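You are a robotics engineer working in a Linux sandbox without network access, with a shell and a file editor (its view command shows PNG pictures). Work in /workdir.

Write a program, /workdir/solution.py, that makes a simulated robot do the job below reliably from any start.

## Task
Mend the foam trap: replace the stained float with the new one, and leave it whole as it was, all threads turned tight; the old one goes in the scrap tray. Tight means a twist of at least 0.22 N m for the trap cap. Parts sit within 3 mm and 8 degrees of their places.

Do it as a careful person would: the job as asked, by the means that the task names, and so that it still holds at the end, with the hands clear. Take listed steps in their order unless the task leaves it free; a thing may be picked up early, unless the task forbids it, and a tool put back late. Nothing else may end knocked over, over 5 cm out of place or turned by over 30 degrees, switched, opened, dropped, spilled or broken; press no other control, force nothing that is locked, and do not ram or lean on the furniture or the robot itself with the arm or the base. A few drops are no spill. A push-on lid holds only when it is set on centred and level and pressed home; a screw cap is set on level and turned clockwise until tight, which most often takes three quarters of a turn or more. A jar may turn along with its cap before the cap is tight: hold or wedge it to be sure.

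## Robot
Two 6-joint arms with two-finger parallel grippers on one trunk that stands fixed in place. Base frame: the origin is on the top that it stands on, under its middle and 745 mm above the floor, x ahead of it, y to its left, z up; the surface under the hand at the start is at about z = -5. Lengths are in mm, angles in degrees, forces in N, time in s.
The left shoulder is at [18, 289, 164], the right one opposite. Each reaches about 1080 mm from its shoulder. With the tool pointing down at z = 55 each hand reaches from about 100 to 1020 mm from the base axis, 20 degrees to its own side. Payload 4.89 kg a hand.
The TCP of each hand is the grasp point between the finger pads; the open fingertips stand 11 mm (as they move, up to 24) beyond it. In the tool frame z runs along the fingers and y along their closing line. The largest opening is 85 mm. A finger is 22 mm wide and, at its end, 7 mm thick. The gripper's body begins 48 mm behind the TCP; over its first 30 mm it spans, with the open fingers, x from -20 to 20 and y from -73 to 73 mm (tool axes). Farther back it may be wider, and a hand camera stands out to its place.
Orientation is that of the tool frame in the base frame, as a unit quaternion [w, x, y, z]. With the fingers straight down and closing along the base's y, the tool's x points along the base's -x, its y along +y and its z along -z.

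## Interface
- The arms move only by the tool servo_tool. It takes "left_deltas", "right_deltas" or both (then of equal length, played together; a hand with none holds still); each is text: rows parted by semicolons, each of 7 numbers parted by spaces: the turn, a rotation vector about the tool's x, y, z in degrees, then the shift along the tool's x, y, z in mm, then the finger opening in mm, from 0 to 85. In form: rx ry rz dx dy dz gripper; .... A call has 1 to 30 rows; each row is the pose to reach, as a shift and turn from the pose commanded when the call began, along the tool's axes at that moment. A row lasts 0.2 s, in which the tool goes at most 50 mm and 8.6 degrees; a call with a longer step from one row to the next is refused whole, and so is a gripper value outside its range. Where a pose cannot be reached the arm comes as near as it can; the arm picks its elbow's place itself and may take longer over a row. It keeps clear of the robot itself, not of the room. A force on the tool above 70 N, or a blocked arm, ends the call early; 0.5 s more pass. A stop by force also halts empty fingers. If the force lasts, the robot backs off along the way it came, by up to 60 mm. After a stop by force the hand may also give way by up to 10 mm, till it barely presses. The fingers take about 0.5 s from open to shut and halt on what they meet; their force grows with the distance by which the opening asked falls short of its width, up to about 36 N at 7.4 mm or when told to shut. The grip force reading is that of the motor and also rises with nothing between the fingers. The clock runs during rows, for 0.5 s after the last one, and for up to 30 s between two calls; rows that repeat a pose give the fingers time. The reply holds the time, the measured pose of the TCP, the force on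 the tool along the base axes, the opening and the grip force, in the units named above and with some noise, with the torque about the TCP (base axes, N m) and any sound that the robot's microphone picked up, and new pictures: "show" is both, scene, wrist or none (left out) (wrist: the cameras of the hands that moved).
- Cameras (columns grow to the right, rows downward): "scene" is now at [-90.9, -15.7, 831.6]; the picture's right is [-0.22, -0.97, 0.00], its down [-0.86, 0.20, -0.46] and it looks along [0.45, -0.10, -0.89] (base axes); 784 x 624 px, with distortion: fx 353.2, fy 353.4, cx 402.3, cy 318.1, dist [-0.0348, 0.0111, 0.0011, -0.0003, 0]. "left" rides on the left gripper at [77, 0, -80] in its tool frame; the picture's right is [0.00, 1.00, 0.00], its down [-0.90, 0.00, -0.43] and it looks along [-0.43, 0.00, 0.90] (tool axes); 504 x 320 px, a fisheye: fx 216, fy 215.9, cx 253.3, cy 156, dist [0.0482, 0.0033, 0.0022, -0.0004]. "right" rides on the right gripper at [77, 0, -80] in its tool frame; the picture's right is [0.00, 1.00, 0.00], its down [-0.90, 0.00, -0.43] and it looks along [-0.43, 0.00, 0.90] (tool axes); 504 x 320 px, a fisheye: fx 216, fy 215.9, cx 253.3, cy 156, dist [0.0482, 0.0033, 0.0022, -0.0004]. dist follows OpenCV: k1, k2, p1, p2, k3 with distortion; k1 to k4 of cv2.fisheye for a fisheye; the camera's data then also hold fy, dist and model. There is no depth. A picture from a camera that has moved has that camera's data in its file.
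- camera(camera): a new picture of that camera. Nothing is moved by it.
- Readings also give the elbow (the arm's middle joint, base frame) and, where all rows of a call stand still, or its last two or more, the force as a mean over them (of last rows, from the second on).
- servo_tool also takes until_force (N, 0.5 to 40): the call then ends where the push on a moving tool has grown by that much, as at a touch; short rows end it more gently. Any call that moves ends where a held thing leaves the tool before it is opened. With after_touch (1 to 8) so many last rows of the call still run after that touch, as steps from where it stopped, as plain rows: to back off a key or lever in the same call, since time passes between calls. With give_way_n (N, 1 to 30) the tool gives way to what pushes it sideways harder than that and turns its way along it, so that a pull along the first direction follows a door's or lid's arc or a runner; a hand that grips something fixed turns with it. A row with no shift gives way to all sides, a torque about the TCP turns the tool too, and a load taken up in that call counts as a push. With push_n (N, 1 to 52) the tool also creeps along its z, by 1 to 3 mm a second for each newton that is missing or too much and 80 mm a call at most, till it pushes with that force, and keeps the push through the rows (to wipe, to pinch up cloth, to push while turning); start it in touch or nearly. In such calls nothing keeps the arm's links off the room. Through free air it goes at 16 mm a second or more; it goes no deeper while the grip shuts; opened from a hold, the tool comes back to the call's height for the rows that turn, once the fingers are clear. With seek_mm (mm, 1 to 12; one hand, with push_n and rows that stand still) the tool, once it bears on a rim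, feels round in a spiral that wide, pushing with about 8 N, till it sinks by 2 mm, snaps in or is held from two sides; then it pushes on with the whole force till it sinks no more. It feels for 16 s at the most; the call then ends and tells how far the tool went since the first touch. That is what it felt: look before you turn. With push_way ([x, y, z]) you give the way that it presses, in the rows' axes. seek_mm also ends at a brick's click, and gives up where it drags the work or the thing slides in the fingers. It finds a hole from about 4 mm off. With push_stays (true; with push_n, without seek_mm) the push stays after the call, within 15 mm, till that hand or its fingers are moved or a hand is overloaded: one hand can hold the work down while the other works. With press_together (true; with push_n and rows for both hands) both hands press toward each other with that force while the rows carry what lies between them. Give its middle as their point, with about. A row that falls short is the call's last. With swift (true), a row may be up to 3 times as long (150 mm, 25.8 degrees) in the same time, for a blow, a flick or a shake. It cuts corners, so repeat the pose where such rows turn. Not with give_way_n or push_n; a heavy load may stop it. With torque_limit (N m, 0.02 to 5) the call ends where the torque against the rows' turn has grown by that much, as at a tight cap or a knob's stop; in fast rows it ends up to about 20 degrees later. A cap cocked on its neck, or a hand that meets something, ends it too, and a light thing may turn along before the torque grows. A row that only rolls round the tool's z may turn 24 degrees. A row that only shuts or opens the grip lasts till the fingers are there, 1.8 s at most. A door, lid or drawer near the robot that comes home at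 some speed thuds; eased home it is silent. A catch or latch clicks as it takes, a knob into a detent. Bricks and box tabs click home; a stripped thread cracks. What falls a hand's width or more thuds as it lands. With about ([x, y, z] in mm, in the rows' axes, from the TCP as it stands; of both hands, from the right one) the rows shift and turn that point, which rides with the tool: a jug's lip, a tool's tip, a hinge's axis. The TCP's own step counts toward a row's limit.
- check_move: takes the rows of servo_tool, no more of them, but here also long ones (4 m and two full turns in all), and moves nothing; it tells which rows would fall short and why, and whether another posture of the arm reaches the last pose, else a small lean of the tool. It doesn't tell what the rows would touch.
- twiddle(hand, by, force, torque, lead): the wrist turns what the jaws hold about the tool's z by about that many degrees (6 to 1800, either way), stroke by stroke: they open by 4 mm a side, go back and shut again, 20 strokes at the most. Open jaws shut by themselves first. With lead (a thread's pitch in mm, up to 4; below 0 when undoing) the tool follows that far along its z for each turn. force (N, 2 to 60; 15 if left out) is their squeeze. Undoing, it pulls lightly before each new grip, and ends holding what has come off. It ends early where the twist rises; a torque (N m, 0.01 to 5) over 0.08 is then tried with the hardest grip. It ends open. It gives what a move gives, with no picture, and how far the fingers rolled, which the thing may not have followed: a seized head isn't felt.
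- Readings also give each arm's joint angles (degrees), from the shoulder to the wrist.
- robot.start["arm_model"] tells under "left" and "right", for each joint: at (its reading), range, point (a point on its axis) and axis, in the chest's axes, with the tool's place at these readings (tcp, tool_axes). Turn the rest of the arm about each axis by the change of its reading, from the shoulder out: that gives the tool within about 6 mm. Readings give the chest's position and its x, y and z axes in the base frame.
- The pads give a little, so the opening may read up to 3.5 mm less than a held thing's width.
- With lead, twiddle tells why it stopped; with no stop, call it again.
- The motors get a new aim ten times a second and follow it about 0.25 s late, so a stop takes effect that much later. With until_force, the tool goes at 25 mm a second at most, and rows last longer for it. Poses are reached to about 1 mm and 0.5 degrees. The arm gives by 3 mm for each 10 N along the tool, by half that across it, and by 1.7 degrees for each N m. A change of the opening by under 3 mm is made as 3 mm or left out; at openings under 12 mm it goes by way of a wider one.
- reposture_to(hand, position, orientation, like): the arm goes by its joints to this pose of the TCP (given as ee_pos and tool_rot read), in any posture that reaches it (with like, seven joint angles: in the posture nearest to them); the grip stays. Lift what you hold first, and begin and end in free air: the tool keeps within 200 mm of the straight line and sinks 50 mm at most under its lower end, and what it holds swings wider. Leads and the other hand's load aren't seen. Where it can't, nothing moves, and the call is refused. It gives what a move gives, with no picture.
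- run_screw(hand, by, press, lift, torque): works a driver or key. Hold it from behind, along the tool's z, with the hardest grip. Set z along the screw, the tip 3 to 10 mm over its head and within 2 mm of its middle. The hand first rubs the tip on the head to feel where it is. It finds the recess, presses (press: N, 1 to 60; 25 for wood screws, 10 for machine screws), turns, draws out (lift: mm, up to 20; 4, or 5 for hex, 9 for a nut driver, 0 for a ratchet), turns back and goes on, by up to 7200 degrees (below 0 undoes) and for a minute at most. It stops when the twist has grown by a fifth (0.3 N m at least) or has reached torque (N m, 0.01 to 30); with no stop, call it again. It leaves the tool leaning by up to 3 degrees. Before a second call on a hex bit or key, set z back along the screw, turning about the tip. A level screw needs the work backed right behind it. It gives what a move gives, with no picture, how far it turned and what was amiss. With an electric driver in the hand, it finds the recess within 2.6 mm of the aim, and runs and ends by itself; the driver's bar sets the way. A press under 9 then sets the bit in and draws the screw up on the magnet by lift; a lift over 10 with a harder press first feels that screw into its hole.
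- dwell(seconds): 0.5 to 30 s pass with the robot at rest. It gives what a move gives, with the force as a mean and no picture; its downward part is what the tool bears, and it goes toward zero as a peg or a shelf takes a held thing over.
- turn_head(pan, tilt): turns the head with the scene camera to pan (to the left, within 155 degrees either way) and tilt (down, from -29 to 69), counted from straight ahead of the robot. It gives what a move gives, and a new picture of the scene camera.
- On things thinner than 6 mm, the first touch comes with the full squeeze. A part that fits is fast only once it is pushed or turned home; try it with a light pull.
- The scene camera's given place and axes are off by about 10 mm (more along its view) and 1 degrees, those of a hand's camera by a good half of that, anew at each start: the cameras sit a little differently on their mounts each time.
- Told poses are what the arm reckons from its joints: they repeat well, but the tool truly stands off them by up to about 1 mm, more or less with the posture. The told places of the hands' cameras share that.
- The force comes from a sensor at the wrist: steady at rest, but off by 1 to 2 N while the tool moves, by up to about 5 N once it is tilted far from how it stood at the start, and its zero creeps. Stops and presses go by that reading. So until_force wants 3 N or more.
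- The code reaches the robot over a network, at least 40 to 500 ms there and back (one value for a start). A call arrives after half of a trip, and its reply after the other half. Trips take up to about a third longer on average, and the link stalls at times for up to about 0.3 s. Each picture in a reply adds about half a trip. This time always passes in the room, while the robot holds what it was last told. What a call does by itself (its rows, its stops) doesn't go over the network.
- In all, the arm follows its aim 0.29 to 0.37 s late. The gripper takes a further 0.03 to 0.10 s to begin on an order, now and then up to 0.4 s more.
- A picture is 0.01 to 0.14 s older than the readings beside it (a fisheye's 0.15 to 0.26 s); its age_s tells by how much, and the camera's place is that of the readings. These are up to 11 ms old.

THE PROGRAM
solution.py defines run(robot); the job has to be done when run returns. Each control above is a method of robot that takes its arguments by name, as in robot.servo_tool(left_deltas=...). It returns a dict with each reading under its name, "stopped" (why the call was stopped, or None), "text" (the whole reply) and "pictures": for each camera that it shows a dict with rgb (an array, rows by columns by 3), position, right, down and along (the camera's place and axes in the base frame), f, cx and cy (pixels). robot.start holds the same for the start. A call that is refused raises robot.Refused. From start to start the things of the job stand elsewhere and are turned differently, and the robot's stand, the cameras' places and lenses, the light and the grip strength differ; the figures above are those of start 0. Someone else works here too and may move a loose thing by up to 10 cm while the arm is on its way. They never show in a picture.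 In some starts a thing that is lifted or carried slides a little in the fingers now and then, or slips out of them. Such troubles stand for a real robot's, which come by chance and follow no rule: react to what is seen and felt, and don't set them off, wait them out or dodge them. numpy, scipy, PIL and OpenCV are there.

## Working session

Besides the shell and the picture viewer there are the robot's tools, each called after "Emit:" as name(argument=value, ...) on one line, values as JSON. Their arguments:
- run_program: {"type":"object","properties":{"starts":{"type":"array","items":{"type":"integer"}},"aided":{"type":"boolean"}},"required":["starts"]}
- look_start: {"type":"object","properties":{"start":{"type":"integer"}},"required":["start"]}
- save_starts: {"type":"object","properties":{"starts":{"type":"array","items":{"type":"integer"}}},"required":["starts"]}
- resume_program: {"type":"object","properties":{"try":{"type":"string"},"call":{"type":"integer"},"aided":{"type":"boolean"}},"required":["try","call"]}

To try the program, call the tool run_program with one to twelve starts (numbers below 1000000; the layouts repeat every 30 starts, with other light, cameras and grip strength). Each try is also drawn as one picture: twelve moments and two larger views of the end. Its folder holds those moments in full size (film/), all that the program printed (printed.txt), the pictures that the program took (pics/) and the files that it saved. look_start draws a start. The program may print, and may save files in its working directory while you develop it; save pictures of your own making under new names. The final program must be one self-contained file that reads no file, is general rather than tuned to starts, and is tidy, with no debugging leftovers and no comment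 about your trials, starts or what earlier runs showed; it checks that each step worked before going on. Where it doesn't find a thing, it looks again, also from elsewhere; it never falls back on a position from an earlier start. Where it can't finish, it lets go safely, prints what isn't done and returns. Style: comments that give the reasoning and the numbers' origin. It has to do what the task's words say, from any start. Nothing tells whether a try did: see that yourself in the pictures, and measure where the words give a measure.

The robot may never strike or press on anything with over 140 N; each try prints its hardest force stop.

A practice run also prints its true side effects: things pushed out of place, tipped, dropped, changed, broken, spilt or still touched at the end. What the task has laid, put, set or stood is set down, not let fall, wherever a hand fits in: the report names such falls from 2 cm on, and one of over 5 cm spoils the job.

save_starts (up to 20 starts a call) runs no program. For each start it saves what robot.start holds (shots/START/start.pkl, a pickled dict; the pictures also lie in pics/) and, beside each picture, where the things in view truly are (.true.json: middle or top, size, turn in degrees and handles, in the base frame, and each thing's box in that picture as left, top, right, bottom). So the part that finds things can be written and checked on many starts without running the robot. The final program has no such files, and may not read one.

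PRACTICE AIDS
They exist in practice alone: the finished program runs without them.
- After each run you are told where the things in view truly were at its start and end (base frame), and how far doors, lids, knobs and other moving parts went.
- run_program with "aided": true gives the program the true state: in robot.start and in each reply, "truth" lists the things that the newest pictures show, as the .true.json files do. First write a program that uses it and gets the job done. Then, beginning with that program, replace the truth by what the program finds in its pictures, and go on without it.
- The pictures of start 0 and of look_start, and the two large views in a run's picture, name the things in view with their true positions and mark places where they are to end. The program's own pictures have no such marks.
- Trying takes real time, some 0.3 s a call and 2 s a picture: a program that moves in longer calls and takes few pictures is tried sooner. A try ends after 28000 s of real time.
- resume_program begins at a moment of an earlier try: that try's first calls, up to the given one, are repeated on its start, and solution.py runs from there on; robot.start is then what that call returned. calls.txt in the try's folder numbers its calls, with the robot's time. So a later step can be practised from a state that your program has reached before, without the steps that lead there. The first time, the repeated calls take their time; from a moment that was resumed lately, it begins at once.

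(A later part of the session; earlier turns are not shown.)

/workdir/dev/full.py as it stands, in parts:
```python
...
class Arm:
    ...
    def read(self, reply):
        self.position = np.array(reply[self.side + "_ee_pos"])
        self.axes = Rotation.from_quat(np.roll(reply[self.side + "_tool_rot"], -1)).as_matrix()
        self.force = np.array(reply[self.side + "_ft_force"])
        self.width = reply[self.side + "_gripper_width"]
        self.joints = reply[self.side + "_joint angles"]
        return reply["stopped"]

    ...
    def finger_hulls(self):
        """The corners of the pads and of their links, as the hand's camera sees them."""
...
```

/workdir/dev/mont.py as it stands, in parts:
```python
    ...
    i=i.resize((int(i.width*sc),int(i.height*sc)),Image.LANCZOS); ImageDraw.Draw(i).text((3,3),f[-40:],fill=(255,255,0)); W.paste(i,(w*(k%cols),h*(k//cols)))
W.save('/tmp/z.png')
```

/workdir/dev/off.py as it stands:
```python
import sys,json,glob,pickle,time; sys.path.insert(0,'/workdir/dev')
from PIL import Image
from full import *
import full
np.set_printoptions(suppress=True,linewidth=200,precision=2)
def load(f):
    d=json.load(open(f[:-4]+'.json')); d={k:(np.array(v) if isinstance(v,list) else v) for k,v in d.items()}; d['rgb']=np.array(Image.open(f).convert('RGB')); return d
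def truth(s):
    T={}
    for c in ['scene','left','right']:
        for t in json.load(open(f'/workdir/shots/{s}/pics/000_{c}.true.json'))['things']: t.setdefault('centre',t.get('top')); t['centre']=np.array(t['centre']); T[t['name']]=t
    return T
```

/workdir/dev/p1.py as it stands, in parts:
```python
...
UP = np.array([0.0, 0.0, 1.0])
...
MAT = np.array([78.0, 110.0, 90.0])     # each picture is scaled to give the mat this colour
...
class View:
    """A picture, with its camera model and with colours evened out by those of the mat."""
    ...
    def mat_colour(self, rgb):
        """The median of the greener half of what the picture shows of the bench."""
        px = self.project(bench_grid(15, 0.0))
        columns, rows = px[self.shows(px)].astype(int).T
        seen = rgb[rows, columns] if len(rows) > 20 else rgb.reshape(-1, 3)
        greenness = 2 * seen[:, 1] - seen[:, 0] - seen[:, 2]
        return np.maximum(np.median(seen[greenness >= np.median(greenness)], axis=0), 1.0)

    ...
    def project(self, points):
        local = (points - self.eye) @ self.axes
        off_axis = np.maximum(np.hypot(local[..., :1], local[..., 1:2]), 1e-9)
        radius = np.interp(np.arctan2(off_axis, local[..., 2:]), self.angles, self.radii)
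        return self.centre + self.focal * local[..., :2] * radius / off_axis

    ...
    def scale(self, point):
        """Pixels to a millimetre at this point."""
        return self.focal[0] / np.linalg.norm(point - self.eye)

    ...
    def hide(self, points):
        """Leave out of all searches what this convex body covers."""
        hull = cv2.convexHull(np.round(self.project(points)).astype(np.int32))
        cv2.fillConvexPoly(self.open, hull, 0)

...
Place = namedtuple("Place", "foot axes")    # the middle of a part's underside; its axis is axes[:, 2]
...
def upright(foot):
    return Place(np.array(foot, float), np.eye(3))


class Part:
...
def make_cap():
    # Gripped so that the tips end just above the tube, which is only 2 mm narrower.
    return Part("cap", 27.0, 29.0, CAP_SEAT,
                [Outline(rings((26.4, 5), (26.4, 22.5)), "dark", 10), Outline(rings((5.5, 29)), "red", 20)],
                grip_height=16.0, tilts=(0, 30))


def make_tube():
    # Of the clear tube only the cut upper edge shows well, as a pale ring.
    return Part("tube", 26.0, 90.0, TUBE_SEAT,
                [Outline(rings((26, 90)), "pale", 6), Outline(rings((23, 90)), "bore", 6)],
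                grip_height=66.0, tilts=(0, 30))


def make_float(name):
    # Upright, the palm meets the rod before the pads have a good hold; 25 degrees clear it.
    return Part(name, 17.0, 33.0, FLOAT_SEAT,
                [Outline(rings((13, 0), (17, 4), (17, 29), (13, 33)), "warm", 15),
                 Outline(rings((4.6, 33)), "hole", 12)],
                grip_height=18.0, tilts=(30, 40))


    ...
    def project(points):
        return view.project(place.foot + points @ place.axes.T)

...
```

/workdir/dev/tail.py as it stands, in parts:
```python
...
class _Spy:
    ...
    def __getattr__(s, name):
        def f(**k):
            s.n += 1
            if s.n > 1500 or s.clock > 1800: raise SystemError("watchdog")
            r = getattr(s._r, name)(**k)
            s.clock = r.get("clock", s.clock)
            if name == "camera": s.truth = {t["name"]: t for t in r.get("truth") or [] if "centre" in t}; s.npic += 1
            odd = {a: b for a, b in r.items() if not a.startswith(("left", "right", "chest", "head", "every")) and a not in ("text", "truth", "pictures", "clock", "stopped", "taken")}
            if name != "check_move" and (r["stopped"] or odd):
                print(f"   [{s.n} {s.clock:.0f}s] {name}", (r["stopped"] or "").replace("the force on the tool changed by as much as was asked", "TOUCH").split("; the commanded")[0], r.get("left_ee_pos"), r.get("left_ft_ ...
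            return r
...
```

Emit:
run_program(starts=[0,1,4,27], aided=true)

```text
start 0: the program ran to its end; ended at 250 s after 96 calls; force stops 0; side effects: none; picture: runs/012_start0/film.png
truly, at the start (base frame, mm): new float middle [195.0, 242.0, 11.0], turned -46.0 degrees; sight tube middle [184.0, -26.0, 80.0], turned -83.0 degrees; trap cap middle [184.0, -26.0, 134.0], turned -83.0 degrees; stained float middle [184.0, -26.0, 60.0], turned -83.0 degrees; scrap tray top [99.0, -216.0, -1.0], turned -98.0 degrees; leaflet middle [538.0, -47.0, 127.0], turned -82.0 degrees; beer line spares box middle [645.0, -446.0, 40.0], turned -76.0 degrees
truly, at the end (base frame, mm): new float middle [195.0, 242.0, 11.0], turned -46.0 degrees; sight tube middle [285.0, -135.0, 40.0], turned -83.0 degrees; trap cap middle [331.0, -16.0, 9.0], turned 114.0 degrees; stained float middle [100.0, -217.0, 15.0], turned -99.0 degrees; scrap tray top [99.0, -216.0, -1.0], turned -98.0 degrees; scrap tray middle [99.0, -216.0, 6.0], turned -98.0 degrees
540.0, 'strokes': 4}
      seen (array([ 0.1, -0.3, -0.3]), -0.4)
[42 166s pic10] hold cap False az/tilt [269.4   0. ] mid_t [ 0.2 -0.  12.4] lean 0.4 h 134.5 w 53.2 ERR [-0.4  0.1 -1.3] truetilt 1
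      seen (array([-0.3, -0.5,  0.1]), -0.4)
[44 169s pic11] hold cap False az/tilt [269.4   0. ] mid_t [ 0.2 -0.  12.4] lean 0.4 h 151.1 w 53.2 ERR [-0.3  0.1 -0.7] truetilt 1
      seen (array([-0.5, -0.1, -0.4]), -0.5)
[48 175s pic12] hold cap False az/tilt [135.   -0.4] mid_t [ 0.2 -0.  12.4] lean 0.2 h 50.4 w 53.2 ERR [-0.2  0.3 -1.4] truetilt 1
   [51 181s] servo_tool stopped in row 7 (left hand): TOUCH [330.7, -15.3, 20.7] [-0.1, -0.9, -0.8] w 53.2 {'stopped in row 7 (left hand)': "the force on the tool changed by as much as was asked; the commanded pose now lies on the row's line, as far along as the tool got"}
[52 183s pic12] release [330.6 -15.2   0. ]
      seen (array([ 0.7,  0.2, -1.5]), 0.0)
[61 195s pic13] hold tube True az/tilt [120.   0.] mid_t [ 0.1 -0.1 32. ] lean 0.0 h 40.0 w 52.5 ERR [-0.2  0.4 -1.3] truetilt 0
      seen (array([-0.6, -0.1,  0.7]), -0.3)
[64 202s pic14] hold tube False az/tilt [120.   0.] mid_t [ 0.1 -0.1 32. ] lean 0.0 h 151.4 w 52.5 ERR [-0.   0.3 -0.9] truetilt 0
      seen (array([ 0. ,  0.2, -0.2]), 0.2)
[67 204s pic15] hold tube False az/tilt [120.   -0.1] mid_t [ 0.1 -0.1 32. ] lean 0.0 h 50.4 w 52.5 ERR [ 0.5 -0.6 -0.9] truetilt 0
   [72 213s] servo_tool stopped in row 8 (left hand): TOUCH [284.8, -134.8, 70.6] [-0.6, 0.1, 1.0] w 52.5 {'stopped in row 8 (left hand)': "the force on the tool changed by as much as was asked; the commanded pose now lies on the row's line, as far along as the tool got"}
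[73 215s pic15] release [ 285.  -134.8    0. ]
      seen (array([ 1.7, -0.2, -1. ]), 1.7)
[82 229s pic16] hold stained float True az/tilt [120.  30.] mid_t [-2.3 -0.  14.7] lean 0.0 h 49.0 w 33.5 ERR [ 0.8 -0.  -0.8] truetilt 0
      seen (array([-2.9,  0.3,  3.8]), -0.9)
[84 234s pic17] hold stained float True az/tilt [120.  30.] mid_t [-5.2  0.3 18.5] lean 0.9 h 146.3 w 33.5 ERR [ 1.2 -0.7 -5.5] truetilt 0
      seen None
[90 240s pic19] hold stained float False az/tilt [105.   31.2] mid_t [-5.2  0.3 18.5] lean 0.3 h 49.1 w 33.5 ERR [ 0.6 -0.4 -5.7] truetilt 1
Stopped: the stained float didn't come to stand where it should. Not done: putting the stained float in the tray; putting the new float on the rod; putting the tube back; putting the cap back; turning the cap tight.
[95 248s pic20] release [ 100.4 -217.4   -0.8]

start 1: the program ran to its end; ended at 279 s after 104 calls; force stops 0; side effects: none; picture: runs/012_start1/film.png
truly, at the start (base frame, mm): new float middle [104.0, 90.0, 13.0], turned 140.0 degrees; sight tube middle [234.0, 43.0, 81.0], turned -96.0 degrees; trap cap middle [234.0, 43.0, 136.0], turned -96.0 degrees; stained float middle [234.0, 43.0, 62.0], turned -96.0 degrees; scrap tray top [228.0, -123.0, 0.0], turned -97.0 degrees; leaflet middle [480.0, 101.0, 129.0], turned -103.0 degrees
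truly, at the end (base frame, mm): new float middle [104.0, 90.0, 13.0], turned 140.0 degrees; sight tube middle [234.0, 42.0, 81.0], turned -99.0 degrees; trap cap middle [286.0, 180.0, 11.0], turned -76.0 degrees; stained float middle [234.0, 43.0, 62.0], turned -96.0 degrees; scrap tray top [228.0, -123.0, 0.0], turned -97.0 degrees; leaflet middle [480.0, 101.0, 129.0], turned -103.0 degrees; scrap tray middle [228.0, -123.0, 7.0], turned -97.0 degrees
he tool; the commanded pose is now the measured one'}
The tube has to be taken again: it has slipped out
   [66 205s] servo_tool stopped in row 19 (left hand): TOUCH [234.1, 43.3, 88.3] [0.4, -0.2, 1.2] w 72.4 {'stopped in row 19 (left hand)': "the force on the tool changed by as much as was asked; the commanded pose now lies on the row's line, as far along as the tool got"}
   [70 214s] servo_tool stopped in row 19 (left hand): TOUCH [234.1, 43.5, 88.4] [0.0, -0.2, 1.0] w 72.4 {'stopped in row 19 (left hand)': "the force on the tool changed by as much as was asked; the commanded pose now lies on the row's line, as far along as the tool got"}
   [77 226s] servo_tool stopped in row 19 (left hand): TOUCH [234.4, 43.6, 88.4] [-0.2, 0.2, 1.3] w 72.8 {'stopped in row 19 (left hand)': "the force on the tool changed by as much as was asked; the commanded pose now lies on the row's line, as far along as the tool got"}
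   [81 235s] servo_tool stopped in row 19 (left hand): TOUCH [234.2, 43.6, 88.3] [0.2, -0.5, 1.0] w 72.4 {'stopped in row 19 (left hand)': "the force on the tool changed by as much as was asked; the commanded pose now lies on the row's line, as far along as the tool got"}
   [85 243s] servo_tool stopped in row 19 (left hand): TOUCH [234.5, 43.6, 88.4] [0.1, 0.0, 1.4] w 72.4 {'stopped in row 19 (left hand)': "the force on the tool changed by as much as was asked; the commanded pose now lies on the row's line, as far along as the tool got"}
   [92 256s] servo_tool stopped in row 19 (left hand): TOUCH [233.3, 42.8, 88.3] [0.1, -0.1, 1.2] w 72.4 {'stopped in row 19 (left hand)': "the force on the tool changed by as much as was asked; the commanded pose now lies on the row's line, as far along as the tool got"}
   [96 264s] servo_tool stopped in row 19 (left hand): TOUCH [234.0, 42.8, 88.2] [0.6, -0.4, 0.7] w 72.4 {'stopped in row 19 (left hand)': "the force on the tool changed by as much as was asked; the commanded pose now lies on the row's line, as far along as the tool got"}
   [103 276s] servo_tool stopped in row 19 (left hand): TOUCH [234.2, 42.7, 88.5] [0.5, 0.0, 0.9] w 72.4 {'stopped in row 19 (left hand)': "the force on the tool changed by as much as was asked; the commanded pose now lies on the row's line, as far along as the tool got"}
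Stopped: the tube could not be gripped. Not done: taking the tube off; putting the stained float in the tray; putting the new float on the rod; putting the tube back; putting the cap back; turning the cap tight.

start 4: the program ran to its end; ended at 480 s after 195 calls; force stops 0; side effects: none; picture: runs/012_start4/film.png
truly, at the start (base frame, mm): new float middle [320.0, 106.0, 7.0], turned 71.0 degrees; sight tube middle [220.0, 92.0, 76.0], turned -88.0 degrees; trap cap middle [220.0, 92.0, 130.0], turned -88.0 degrees; stained float middle [220.0, 92.0, 56.0], turned -88.0 degrees; scrap tray top [281.0, -117.0, -5.0], turned -63.0 degrees; leaflet middle [488.0, -26.0, 123.0], turned -91.0 degrees; scrap tray middle [281.0, -117.0, 2.0], turned -63.0 degrees
truly, at the end (base frame, mm): new float middle [220.0, 91.0, 56.0], turned -19.0 degrees; sight tube middle [88.0, 3.0, 36.0], turned -102.0 degrees; trap cap middle [121.0, -135.0, 5.0], turned 44.0 degrees; stained float middle [281.0, -118.0, 11.0], turned -104.0 degrees; scrap tray top [281.0, -117.0, -5.0], turned -63.0 degrees; leaflet middle [488.0, -26.0, 123.0], turned -91.0 degrees; scrap tray middle [281.0, -117.0, 2.0], turned -63.0 degrees
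 [-0.3  0.1 31.2] lean 0.1 h 49.7 w 52.4 ERR [-0.3 -0.6 -0. ] truetilt 0
   [82 293s] servo_tool stopped in row 7 (left hand): TOUCH [165.6, -30.4, 66.7] [0.7, 0.4, 1.1] w 52.4 {'stopped in row 7 (left hand)': "the force on the tool changed by as much as was asked; the commanded pose now lies on the row's line, as far along as the tool got"}
[83 294s pic16] release [165.8 -30.7   0. ]
      seen None
[89 305s pic17] hold stained float True az/tilt [135.  30.] mid_t [-2.4 -0.  13.8] lean 0.0 h 49.0 w 32.8 ERR [ 0.4 -0.4 -0.2] truetilt 0
      seen (array([-3.2,  0.6,  5. ]), 2.0)
[91 310s pic18] hold stained float True az/tilt [135.  30.] mid_t [-5.5  0.6 18.8] lean 2.0 h 144.6 w 32.8 ERR [ 0.8  0.3 -6.6] truetilt 0
      seen None
[97 316s pic20] hold stained float False az/tilt [120.  28.] mid_t [-5.5  0.6 18.8] lean 0.2 h 48.4 w 32.8 ERR [ 0.1 -0.6 -6.8] truetilt 2
   [100 322s] servo_tool stopped in row 10 (left hand): TOUCH [283.1, -121.3, 24.2] [0.4, -0.4, 0.3] w 32.8 {'stopped in row 10 (left hand)': "the force on the tool changed by as much as was asked; the commanded pose now lies on the row's line, as far along as the tool got"}
[101 324s pic21] release [ 281.6 -117.7    3.5]
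      seen (array([ 1.6, -0.4, -2.4]), 2.3)
[127 358s pic27] hold new float True az/tilt [225.  30.] mid_t [-2.5 -0.  14.2] lean 0.0 h 0.0 w 34.0 ERR [ 0.4  0.3 -0.2] truetilt 0
      seen (array([-1.3, -0.3,  1.6]), -0.4)
[129 360s pic28] hold new float True az/tilt [225.  30.] mid_t [-3.8 -0.3 15.8] lean 0.5 h 27.7 w 34.0 ERR [ 0.5  0.4 -2.5] truetilt 1
      seen (array([-1.9,  1.6,  3.3]), 1.0)
[132 365s pic29] hold new float True az/tilt [135.  30.] mid_t [-5.7  1.3 19.1] lean 0.8 h 147.4 w 34.0 ERR [ 1.3  0.2 -6.8] truetilt 0
      seen (array([ 4.6, -0.3, -6.1]), -1.3)
[137 375s pic30] hold new float True az/tilt [135.   29.1] mid_t [-1.2  0.9 12.9] lean 1.2 h 52.0 w 34.0 ERR [-0.   0.9  0.7] truetilt 1
[138 377s pic30] release [220.5  91.7  52. ]
[150 396s pic35] searched tube [89.1  4.2 -9.7] [0. 0. 1.]
[156 407s pic37] searched tube [87.7  2.9 -9.7] [0. 0. 1.]
[165 424s pic41] searched tube [89.   4.2 -9.7] [0. 0. 1.]
[171 434s pic43] searched tube [88.1  2.4 -9.7] [0. 0. 1.]
[176 443s pic45] searched tube [87.6  2.5 -9.7] [0. 0. 1.]
[181 452s pic47] searched tube [88.1  2.  -9.7] [0. 0. 1.]
[194 478s pic53] searched tube [89.2  4.2 -9.7] [0. 0. 1.]
Stopped: the tube could not be gripped. Not done: putting the tube back; putting the cap back; turning the cap tight.

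start 27: the program ran to its end; ended at 369 s after 165 calls; force stops 0; side effects: none; picture: runs/012_start27/film.png
truly, at the start (base frame, mm): new float middle [279.0, -91.0, 12.0], turned -69.0 degrees; sight tube middle [170.0, -29.0, 81.0], turned -85.0 degrees; trap cap middle [170.0, -29.0, 135.0], turned -85.0 degrees; stained float middle [170.0, -29.0, 61.0], turned -85.0 degrees; scrap tray top [202.0, -267.0, 0.0], turned -118.0 degrees; leaflet middle [430.0, 57.0, 128.0], turned -89.0 degrees; beer line spares box middle [618.0, -463.0, 41.0], turned -78.0 degrees
truly, at the end (base frame, mm): new float middle [169.0, -30.0, 61.0], turned 50.0 degrees; sight tube middle [120.0, -151.0, 41.0], turned -100.0 degrees; trap cap middle [226.0, 105.0, 10.0], turned 76.0 degrees; stained float middle [202.0, -267.0, 16.0], turned -100.0 degrees; scrap tray top [202.0, -267.0, 0.0], turned -118.0 degrees; leaflet middle [430.0, 57.0, 128.0], turned -89.0 degrees; scrap tray middle [202.0, -267.0, 7.0], turned -118.0 degrees
0
   [67 222s] servo_tool stopped in row 7 (left hand): TOUCH [120.7, -150.8, 70.0] [0.7, 0.1, 1.0] w 52.4 {'stopped in row 7 (left hand)': "the force on the tool changed by as much as was asked; the commanded pose now lies on the row's line, as far along as the tool got"}
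[68 224s pic14] release [ 120.6 -150.5    0. ]
      seen (array([ 2.9, -0.3, -1.8]), 1.7)
[77 238s pic15] hold stained float True az/tilt [120.  30.] mid_t [-2.   0.  14.1] lean 0.0 h 49.0 w 33.5 ERR [-0.2  0.1 -1.9] truetilt 0
      seen (array([-3. , -0.2,  3.8]), -0.9)
[79 244s pic16] hold stained float True az/tilt [120.  30.] mid_t [-5.  -0.2 17.9] lean 0.9 h 146.5 w 33.5 ERR [-0.  -0.2 -7.4] truetilt 0
      seen None
[90 252s pic18] hold stained float False az/tilt [105.   30.9] mid_t [-5.  -0.2 17.9] lean 0.1 h 48.7 w 33.5 ERR [ 0.5 -0.  -7.2] truetilt 1
   [93 258s] servo_tool stopped in row 9 (left hand): TOUCH [203.6, -272.6, 27.3] [1.2, 1.0, 1.1] w 33.5 {'stopped in row 9 (left hand)': "the force on the tool changed by as much as was asked; the commanded pose now lies on the row's line, as far along as the tool got"}
[94 259s pic19] release [ 202.3 -267.9    3.5]
      seen (array([ 3. , -0.4, -4.4]), 0.5)
[108 280s pic23] hold new float True az/tilt [ 0. 30.] mid_t [-2.3 -0.  13.7] lean 0.0 h -0.0 w 33.5 ERR [ 1.4 -0.1 -1.9] truetilt 1
      seen (array([-1.7,  0.2,  2.7]), -0.4)
[110 282s pic24] hold new float True az/tilt [ 0. 30.] mid_t [-4.   0.1 16.4] lean 0.4 h 27.0 w 33.5 ERR [ 0.8  0.2 -4.9] truetilt 0
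      seen (array([-0.9,  0. ,  1.8]), 1.1)
[114 288s pic25] hold new float True az/tilt [120.   30.4] mid_t [-4.8  0.2 18.3] lean 1.2 h 149.8 w 33.5 ERR [ 0.2  0.8 -7.1] truetilt 0
      seen (array([ 3.1,  0.2, -4.1]), -0.6)
[119 299s pic26] hold new float True az/tilt [120.   29.3] mid_t [-1.8  0.4 14.2] lean 0.5 h 49.4 w 33.5 ERR [ 0.   1.5 -1.5] truetilt 1
[120 301s pic26] release [169.4 -29.2  49.4]
[125 308s pic28] searched tube [ 120.6 -151.8   -6.4] [0. 0. 1.]
[130 316s pic30] searched tube [ 121.2 -151.4   -6.4] [0. 0. 1.]
[135 324s pic32] searched tube [ 121.2 -151.3   -6.4] [0. 0. 1.]
[140 332s pic34] searched tube [ 120.8 -151.6   -6.4] [0. 0. 1.]
[154 351s pic38] searched tube [ 120.8 -151.6   -6.4] [0. 0. 1.]
[159 359s pic40] searched tube [ 120.7 -152.5   -6.4] [0. 0. 1.]
[164 367s pic42] searched tube [ 119.9 -152.8   -6.4] [0. 0. 1.]
Stopped: the tube could not be gripped. Not done: putting the tube back; putting the cap back; turning the cap tight.
```

```bash
cd /workdir; sed -i 's/if not a.startswith(("left", "right", "chest", "head", "every"))/if not a.startswith(("left", "right", "chest", "head", "every", "stopped"))/' dev/tail.py; cut -c1-260 runs/012_start1/printed.txt | head -24; cat > dev/off2.py <<'E'
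exec(open('/workdir/dev/off.py').read())
class FakeArm(Arm):
    def __init__(s,L): s.position,s.axes,s.width=L['pos'],L['axes'],L['width']
def looks(run): return pickle.load(open(f'/workdir/runs/{run}/looks.pkl','rb'))
def view_of(L,mount=None):
    v=View(L['pic'],L['mount'] if mount is None else mount,L['leaflet'] and Place(*L['leaflet']))
    for h in FakeArm(L).finger_hulls(): v.hide(h)
    return v
NAMES={"cap":"trap cap","tube":"sight tube"}
def mk(n): return make_cap() if n=='cap' else make_tube() if n=='tube' else make_float(n)
def sheet(ims,cols,out='/tmp/z.png'):
    h=max(i.shape[0] for i in ims); w=max(i.shape[1] for i in ims)
    W=np.zeros((h*((len(ims)+cols-1)//cols),w*cols,3),np.uint8)
    for k,i in enumerate(ims): W[h*(k//cols):h*(k//cols)+i.shape[0],w*(k%cols):w*(k%cols)+i.shape[1]]=i
    Image.fromarray(W).save(out)
def crop(v,c,half=50,z=4,pts=(),label='',mask=False):
    im=np.array(v.picture['rgb'],np.uint8)
    if mask: im=(im*(0.5+0.5*v.open[...,None])).astype(np.uint8)
    M=np.array([[z,0,z*(half-c[0])],[0,z,z*(half-c[1])]],float)
    im=cv2.warpAffine(im,M,(int(2*half*z),int(2*half*z)),flags=cv2.INTER_CUBIC)
    for p,col in pts:
        for q in np.reshape(p,(-1,2)): cv2.circle(im,tuple(int(a) for a in np.round(z*(q-c+half))),1,col,-1)
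    cv2.putText(im,label,(3,12),0,0.45,(255,255,0),1)
    return im
E
cat > /tmp/b.py <<'E'
exec(open('/workdir/dev/off2.py').read())
Ls=looks('012_start27')
sheet([cv2.putText(np.array(L['pic']['rgb'],np.uint8),str(i),(3,14),0,0.5,(255,255,0),1) for i,L in enumerate(Ls) if 12<=i<32],4)
E
python3 /tmp/b.py
```

```text
[33 50s pic9] survey trap [233.8  43.1  -4.2] mount [ 0.5 -1.8 -3.6 -0.1  0.   0.8] tray [ 227.7 -118.2   -4.2] new [103.6  89.2  -4.2] leaflet [388.  122.   -4.2]
      seen (array([-0.5,  0.4, -0.1]), 0.1)
[39 62s pic10] hold cap True az/tilt [135.   0.] mid_t [ 0.1  0.  11.6] lean 0.0 h 125.0 w 53.2 ERR [-0.2  0.  -0.7] truetilt 0
   [40 129s] twiddle  [233.8, 42.9, 150.3] [0.4, 0.0, -0.3] w 66.8 {'fingers rolled': -870.0, 'strokes': 6}
   [41 161s] twiddle it has come off its thread and is still held [233.8, 43.2, 156.2] [-0.3, 0.1, -0.9] w 52.4 {'fingers rolled': -360.0, 'strokes': 3}
      seen (array([ 0.4, -0.2, -0.7]), -0.0)
[42 161s pic11] hold cap False az/tilt [284.1   0. ] mid_t [ 0.1  0.  11.6] lean 0.4 h 134.3 w 52.4 ERR [-0.3  0.1 -0.4] truetilt 1
      seen (array([ 0.2, -0.1, -0.7]), -0.3)
[44 164s pic12] hold cap False az/tilt [284.1   0. ] mid_t [ 0.1  0.  11.6] lean 0.2 h 151.0 w 52.4 ERR [-0.3  0.5 -0.7] truetilt 1
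      seen (array([ 0.7, -0.2, -0.9]), -1.9)
[48 171s pic13] hold cap True az/tilt [150.   0.] mid_t [ 0.7 -0.1 10.7] lean 2.0 h 51.3 w 52.4 ERR [-0.1 -0.4 -0.4] truetilt 1
   [54 182s] servo_tool stopped in row 6 (left hand): TOUCH [286.5, 179.9, 22.1] [0.5, -0.1, 0.9] w 52.4 {'stopped in row 6 (left hand)': "the force on the tool changed by as much as was asked; the commanded pose now lies on the row's line, as far along as the
[55 184s pic13] release [285.3 180.4   0. ]
      seen (array([-0.6,  0.2, -0.5]), -0.5)
[61 194s pic14] hold tube True az/tilt [135.   0.] mid_t [ 0.1  0.1 30.4] lean 0.0 h 40.0 w 52.0 ERR [ 0.1  0.4 -0.2] truetilt 0
   [62 197s] servo_tool stopped in row 11 (left hand): the held thing left the tool [233.8, 43.3, 160.6] [0.2, -0.3, -0.1] w 0.0 {'stopped in row 11 (left hand)': 'the held thing left the tool; the commanded pose is now the measured one'}
The tube has to be taken again: it has slipped out
   [66 205s] servo_tool stopped in row 19 (left hand): TOUCH [234.1, 43.3, 88.3] [0.4, -0.2, 1.2] w 72.4 {'stopped in row 19 (left hand)': "the force on the tool changed by as much as was asked; the commanded pose now lies on the row's line, as far along as th
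   [70 214s] servo_tool stopped in row 19 (left hand): TOUCH [234.1, 43.5, 88.4] [0.0, -0.2, 1.0] w 72.4 {'stopped in row 19 (left hand)': "the force on the tool changed by as much as was asked; the commanded pose now lies on the row's line, as far along as th
   [77 226s] servo_tool stopped in row 19 (left hand): TOUCH [234.4, 43.6, 88.4] [-0.2, 0.2, 1.3] w 72.8 {'stopped in row 19 (left hand)': "the force on the tool changed by as much as was asked; the commanded pose now lies on the row's line, as far along as th
   [81 235s] servo_tool stopped in row 19 (left hand): TOUCH [234.2, 43.6, 88.3] [0.2, -0.5, 1.0] w 72.4 {'stopped in row 19 (left hand)': "the force on the tool changed by as much as was asked; the commanded pose now lies on the row's line, as far along as th
   [85 243s] servo_tool stopped in row 19 (left hand): TOUCH [234.5, 43.6, 88.4] [0.1, 0.0, 1.4] w 72.4 {'stopped in row 19 (left hand)': "the force on the tool changed by as much as was asked; the commanded pose now lies on the row's line, as far along as the
   [92 256s] servo_tool stopped in row 19 (left hand): TOUCH [233.3, 42.8, 88.3] [0.1, -0.1, 1.2] w 72.4 {'stopped in row 19 (left hand)': "the force on the tool changed by as much as was asked; the commanded pose now lies on the row's line, as far along as th
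   [96 264s] servo_tool stopped in row 19 (left hand): TOUCH [234.0, 42.8, 88.2] [0.6, -0.4, 0.7] w 72.4 {'stopped in row 19 (left hand)': "the force on the tool changed by as much as was asked; the commanded pose now lies on the row's line, as far along as th
```

View /tmp/z.png

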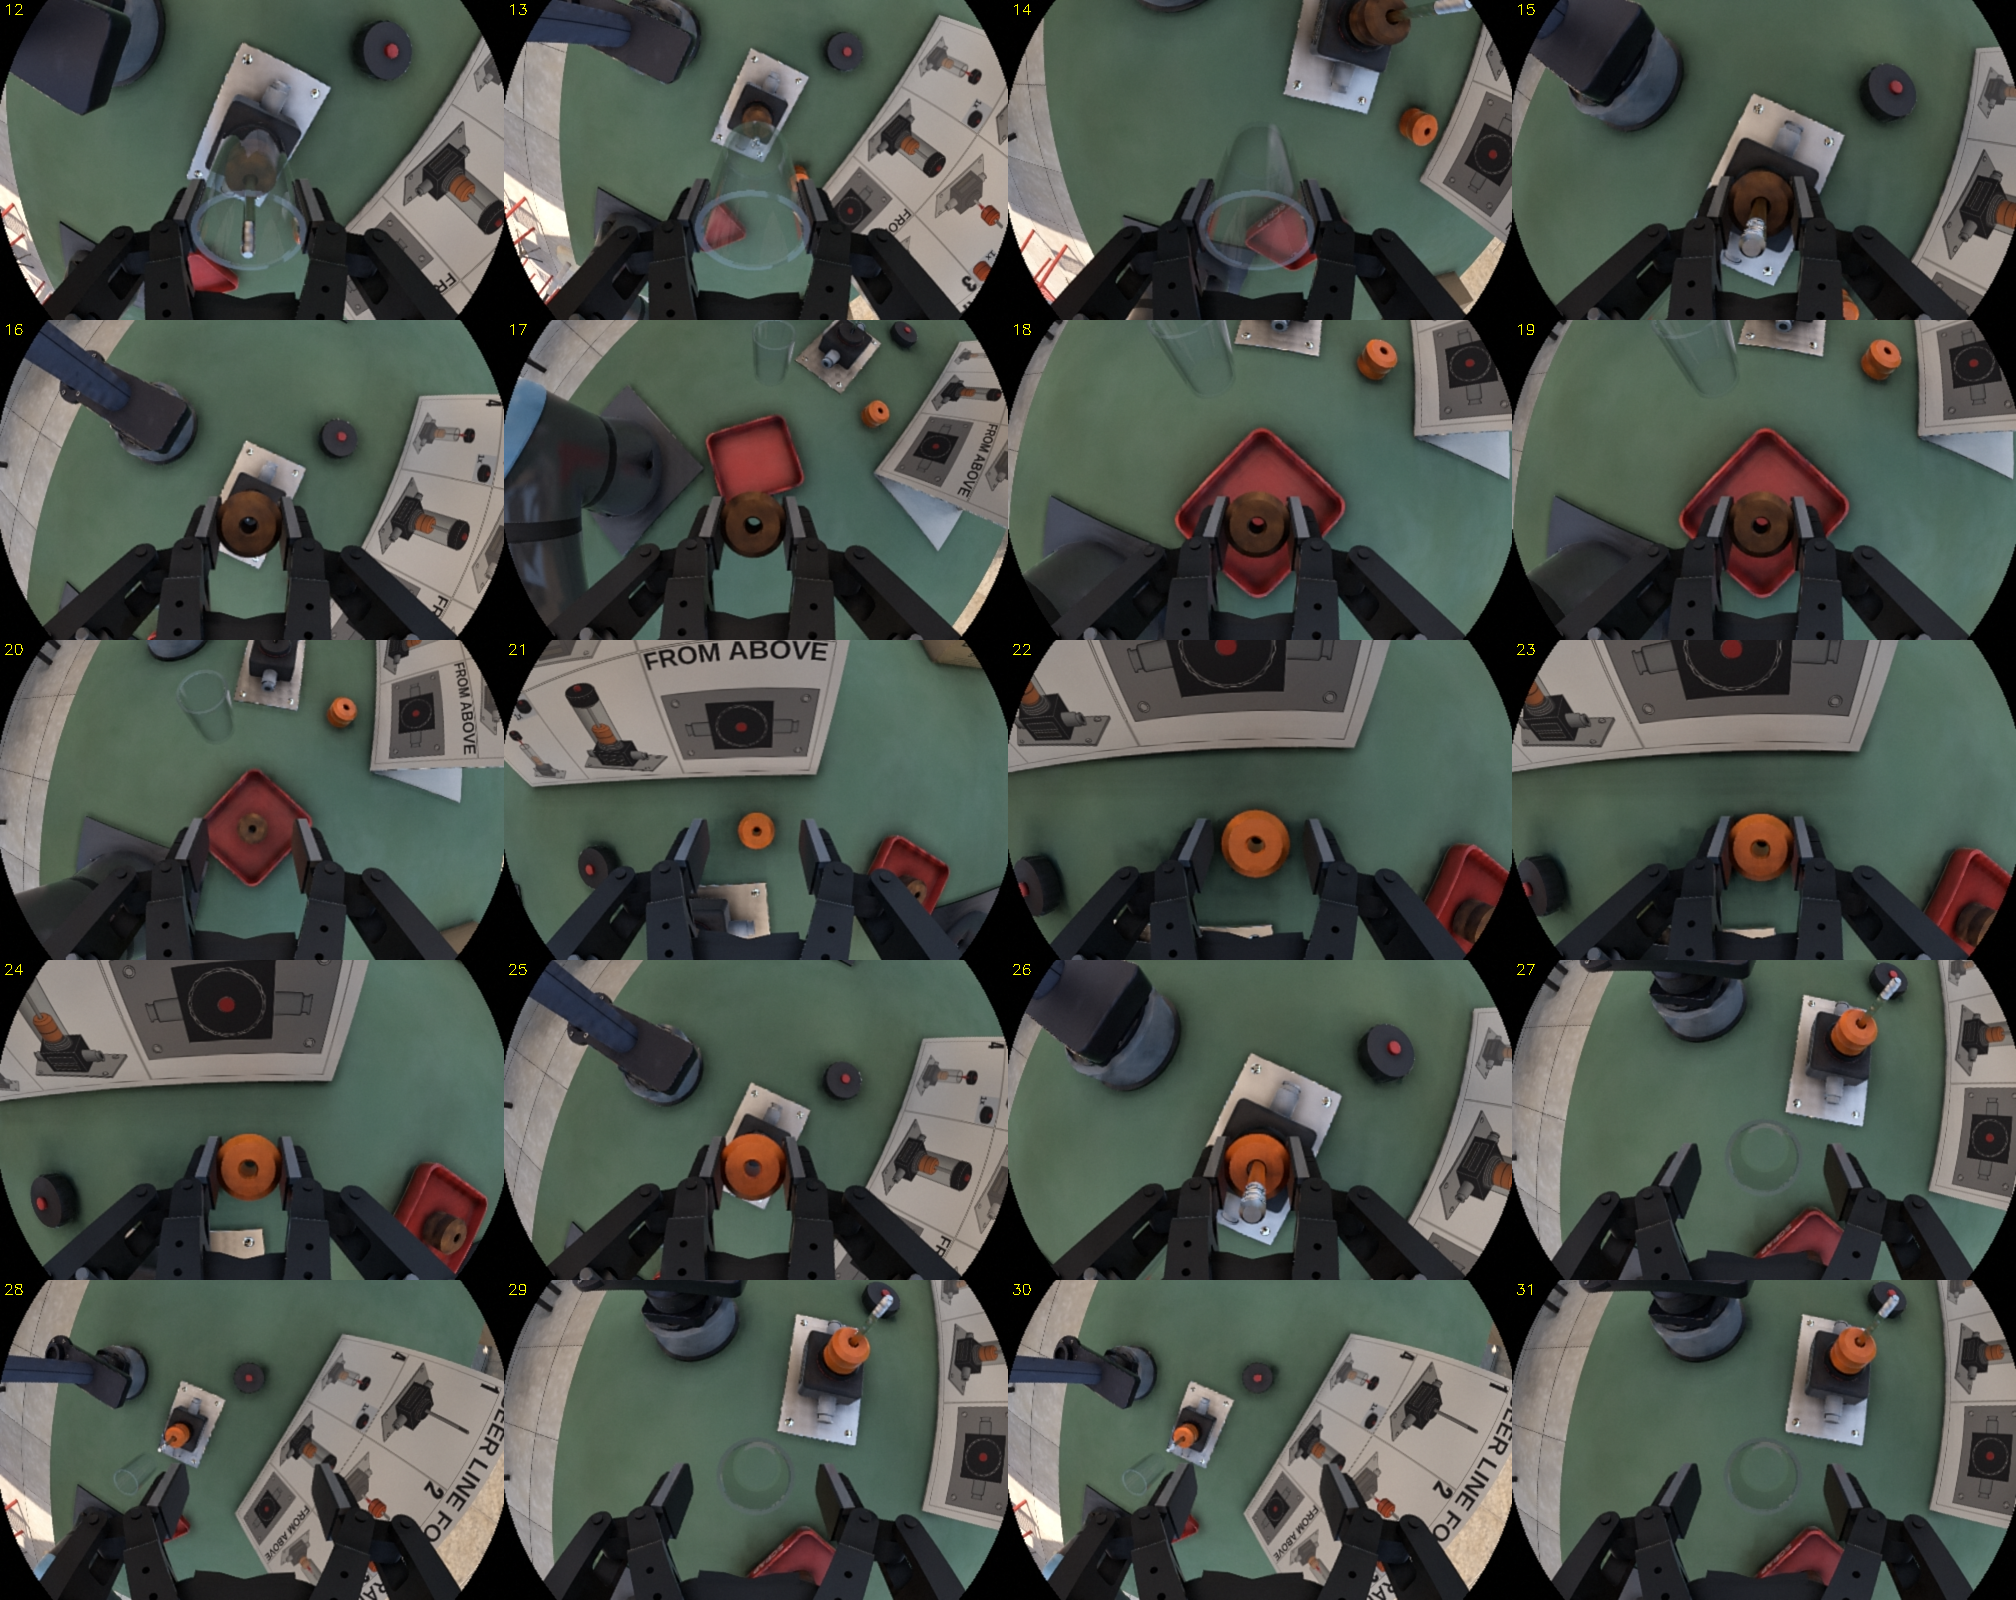

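```bash
cd /workdir; cat > /tmp/b.py <<'E'
exec(open('/workdir/dev/off2.py').read())
ims=[]
for run,i in (('012_start27',27),('012_start27',28),('012_start27',12),('012_start27',14),('012_start4',31),('012_start4',36)):
    L=looks(run)[i]; v=view_of(L); t=L['truth'].get('sight tube')
    if not t: print(run,i,'none'); continue
    c=v.project(np.array(t['centre'])+30*UP); half=55*v.scale(np.array(t['centre'])+30*UP)
    ims.append(crop(v,c,half,160/half,label=f'{run} {i}'))
    rgb=cv2.GaussianBlur(np.asarray(L['pic']['rgb'],np.float32),(0,0),0.7); rgb=rgb*MAT/v.mat_colour(rgb); r,g,b=np.moveaxis(rgb,-1,0)
    for ch in ((b-90)*3+128,((r+b)/2-g+26)*6+100, (r+b-1.2*g-36)*4+100, ((r+b)/(2*g+1)-0.764)*600+100):
        v.picture=dict(v.picture,rgb=np.repeat(np.clip(ch,0,255)[...,None],3,-1)); ims.append(crop(v,c,half,160/half))
sheet(ims,5)
E
python3 /tmp/b.py
```

```text
(no output)
```

View /tmp/z.png

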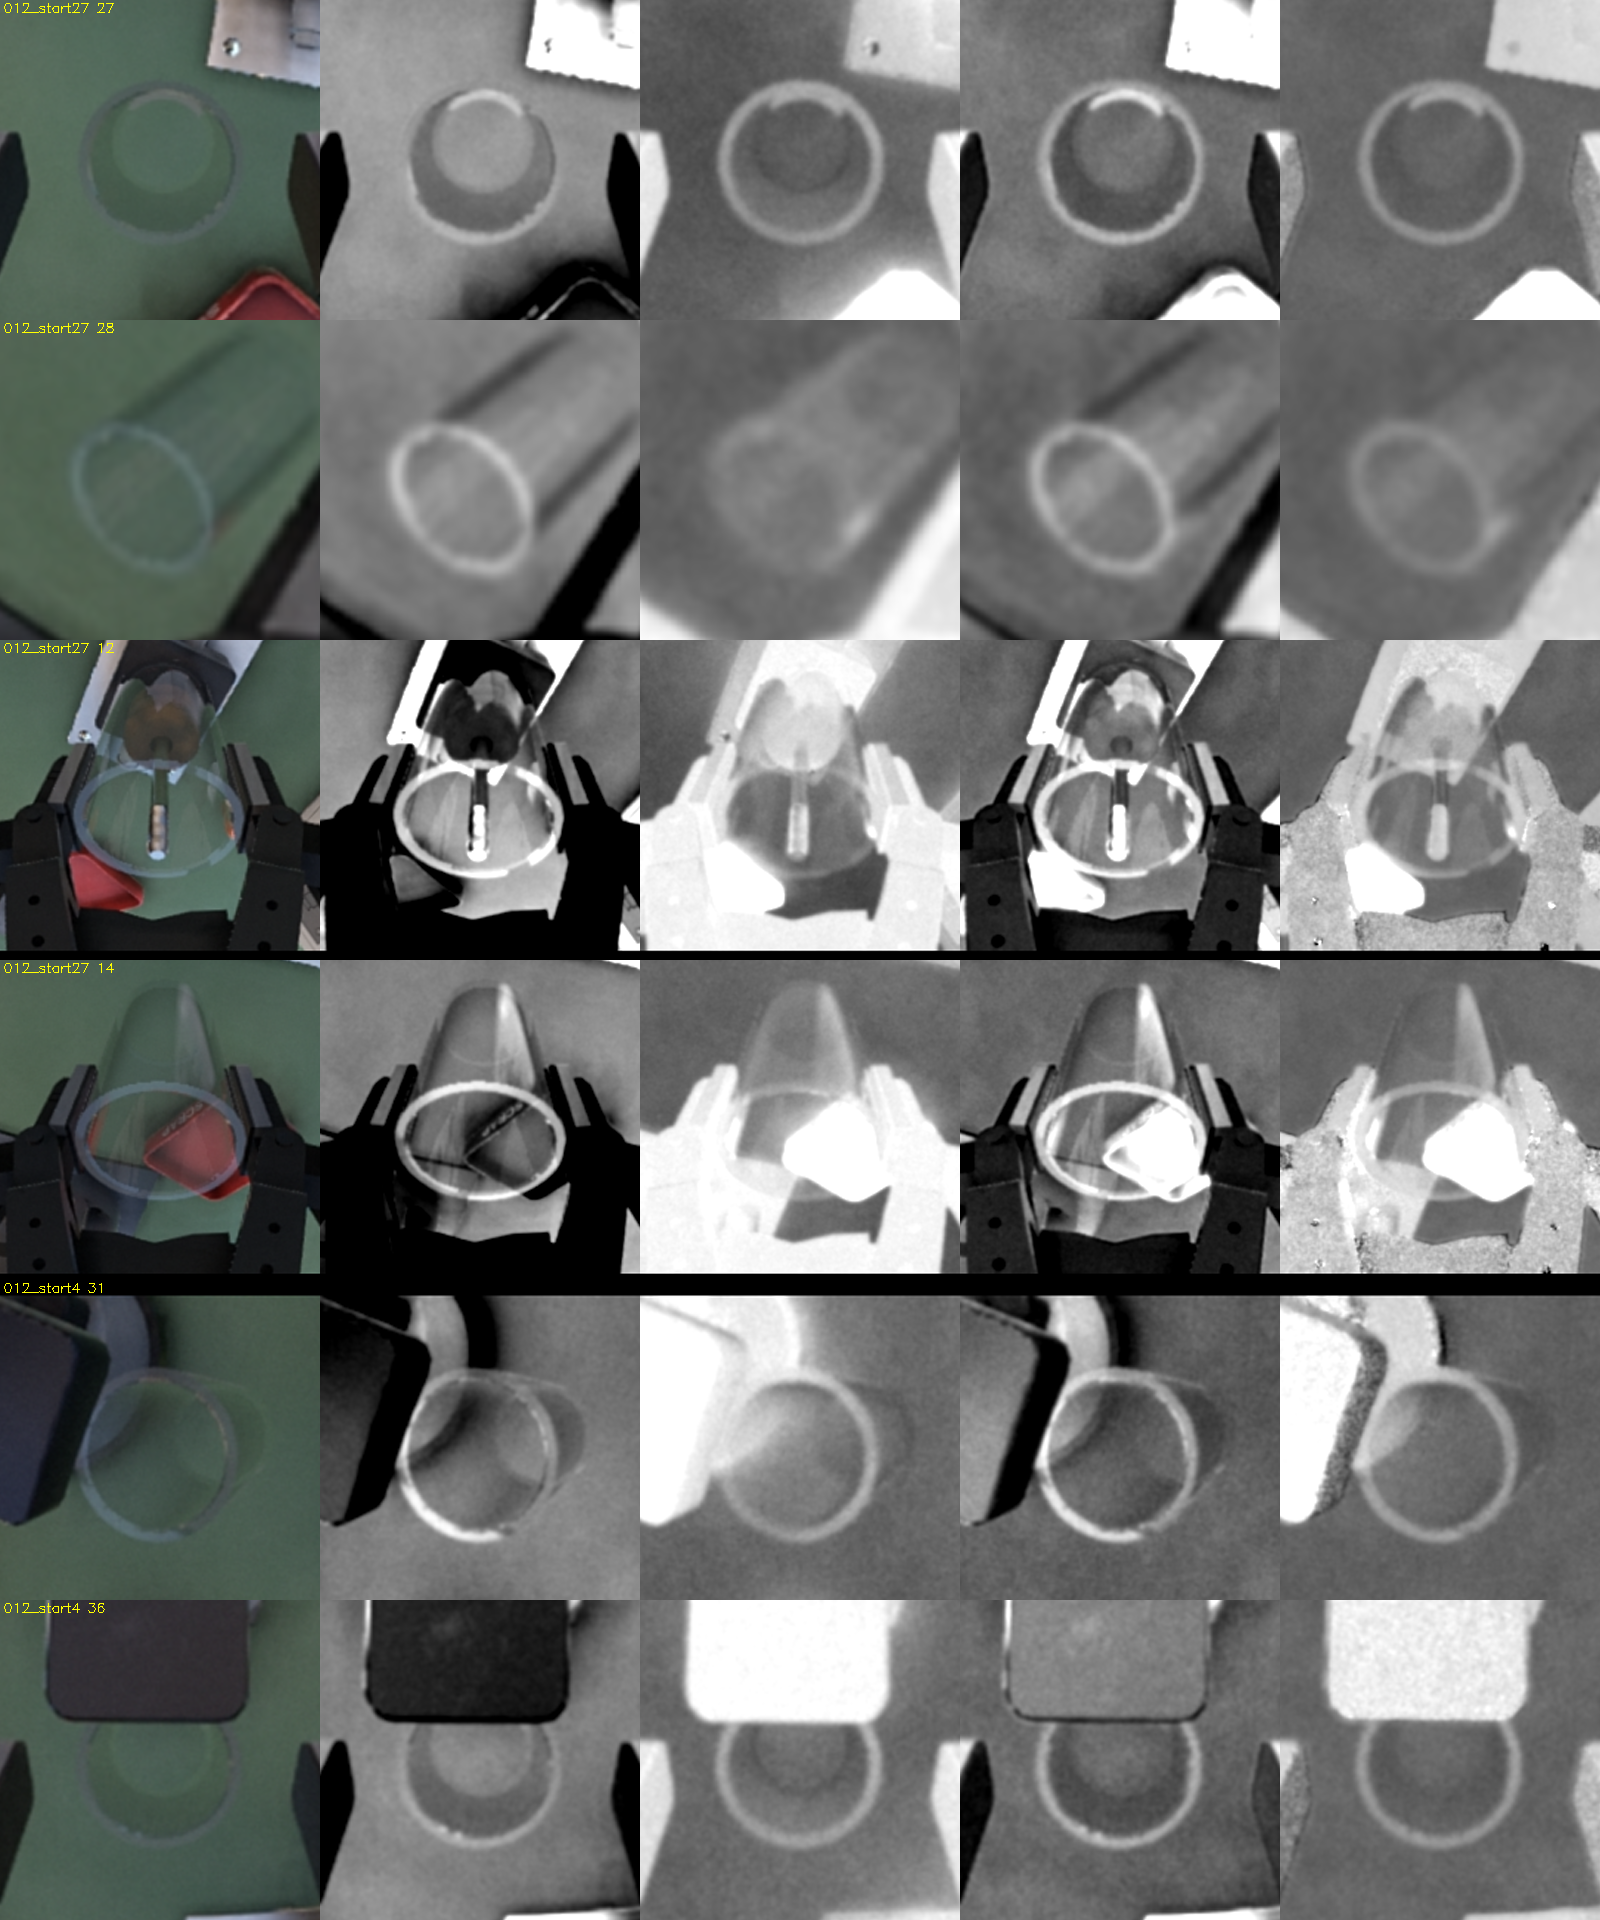

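```bash
cd /workdir; cat > /tmp/b.py <<'E'
exec(open('/workdir/dev/off2.py').read())
ims=[]
for run,i,n in (('012_start27',14,'new float'),('012_start27',18,'new float'),('012_start27',22,'new float'),('012_start27',23,'new float'),('012_start27',25,'new float'),('012_start27',16,'stained float'),('012_start27',18,'stained float'),('012_start27',24,'stained float'),('012_start4',27,'new float'),('012_start4',17,'stained float'),('012_start4',15,'new float'),('012_start4',17,'new float')):
    L=looks(run)[i]; v=view_of(L); t=L['truth'].get(n)
    if not t: print(run,i,'none'); continue
    c3=np.array(t['centre']); c3[2]=np.mean(t['foot_top_z']); c=v.project(c3); half=26*v.scale(c3)
    p=mk(n); pl=upright(c3-16.5*UP)
    ims.append(crop(v,c,half,220/half,[(v.project(pl.foot+o.points),(0,255,255)) for o in p.outlines],label=f'{run} {i}',mask=True))
sheet(ims,4)
E
python3 /tmp/b.py
```

```text
(no output)
```

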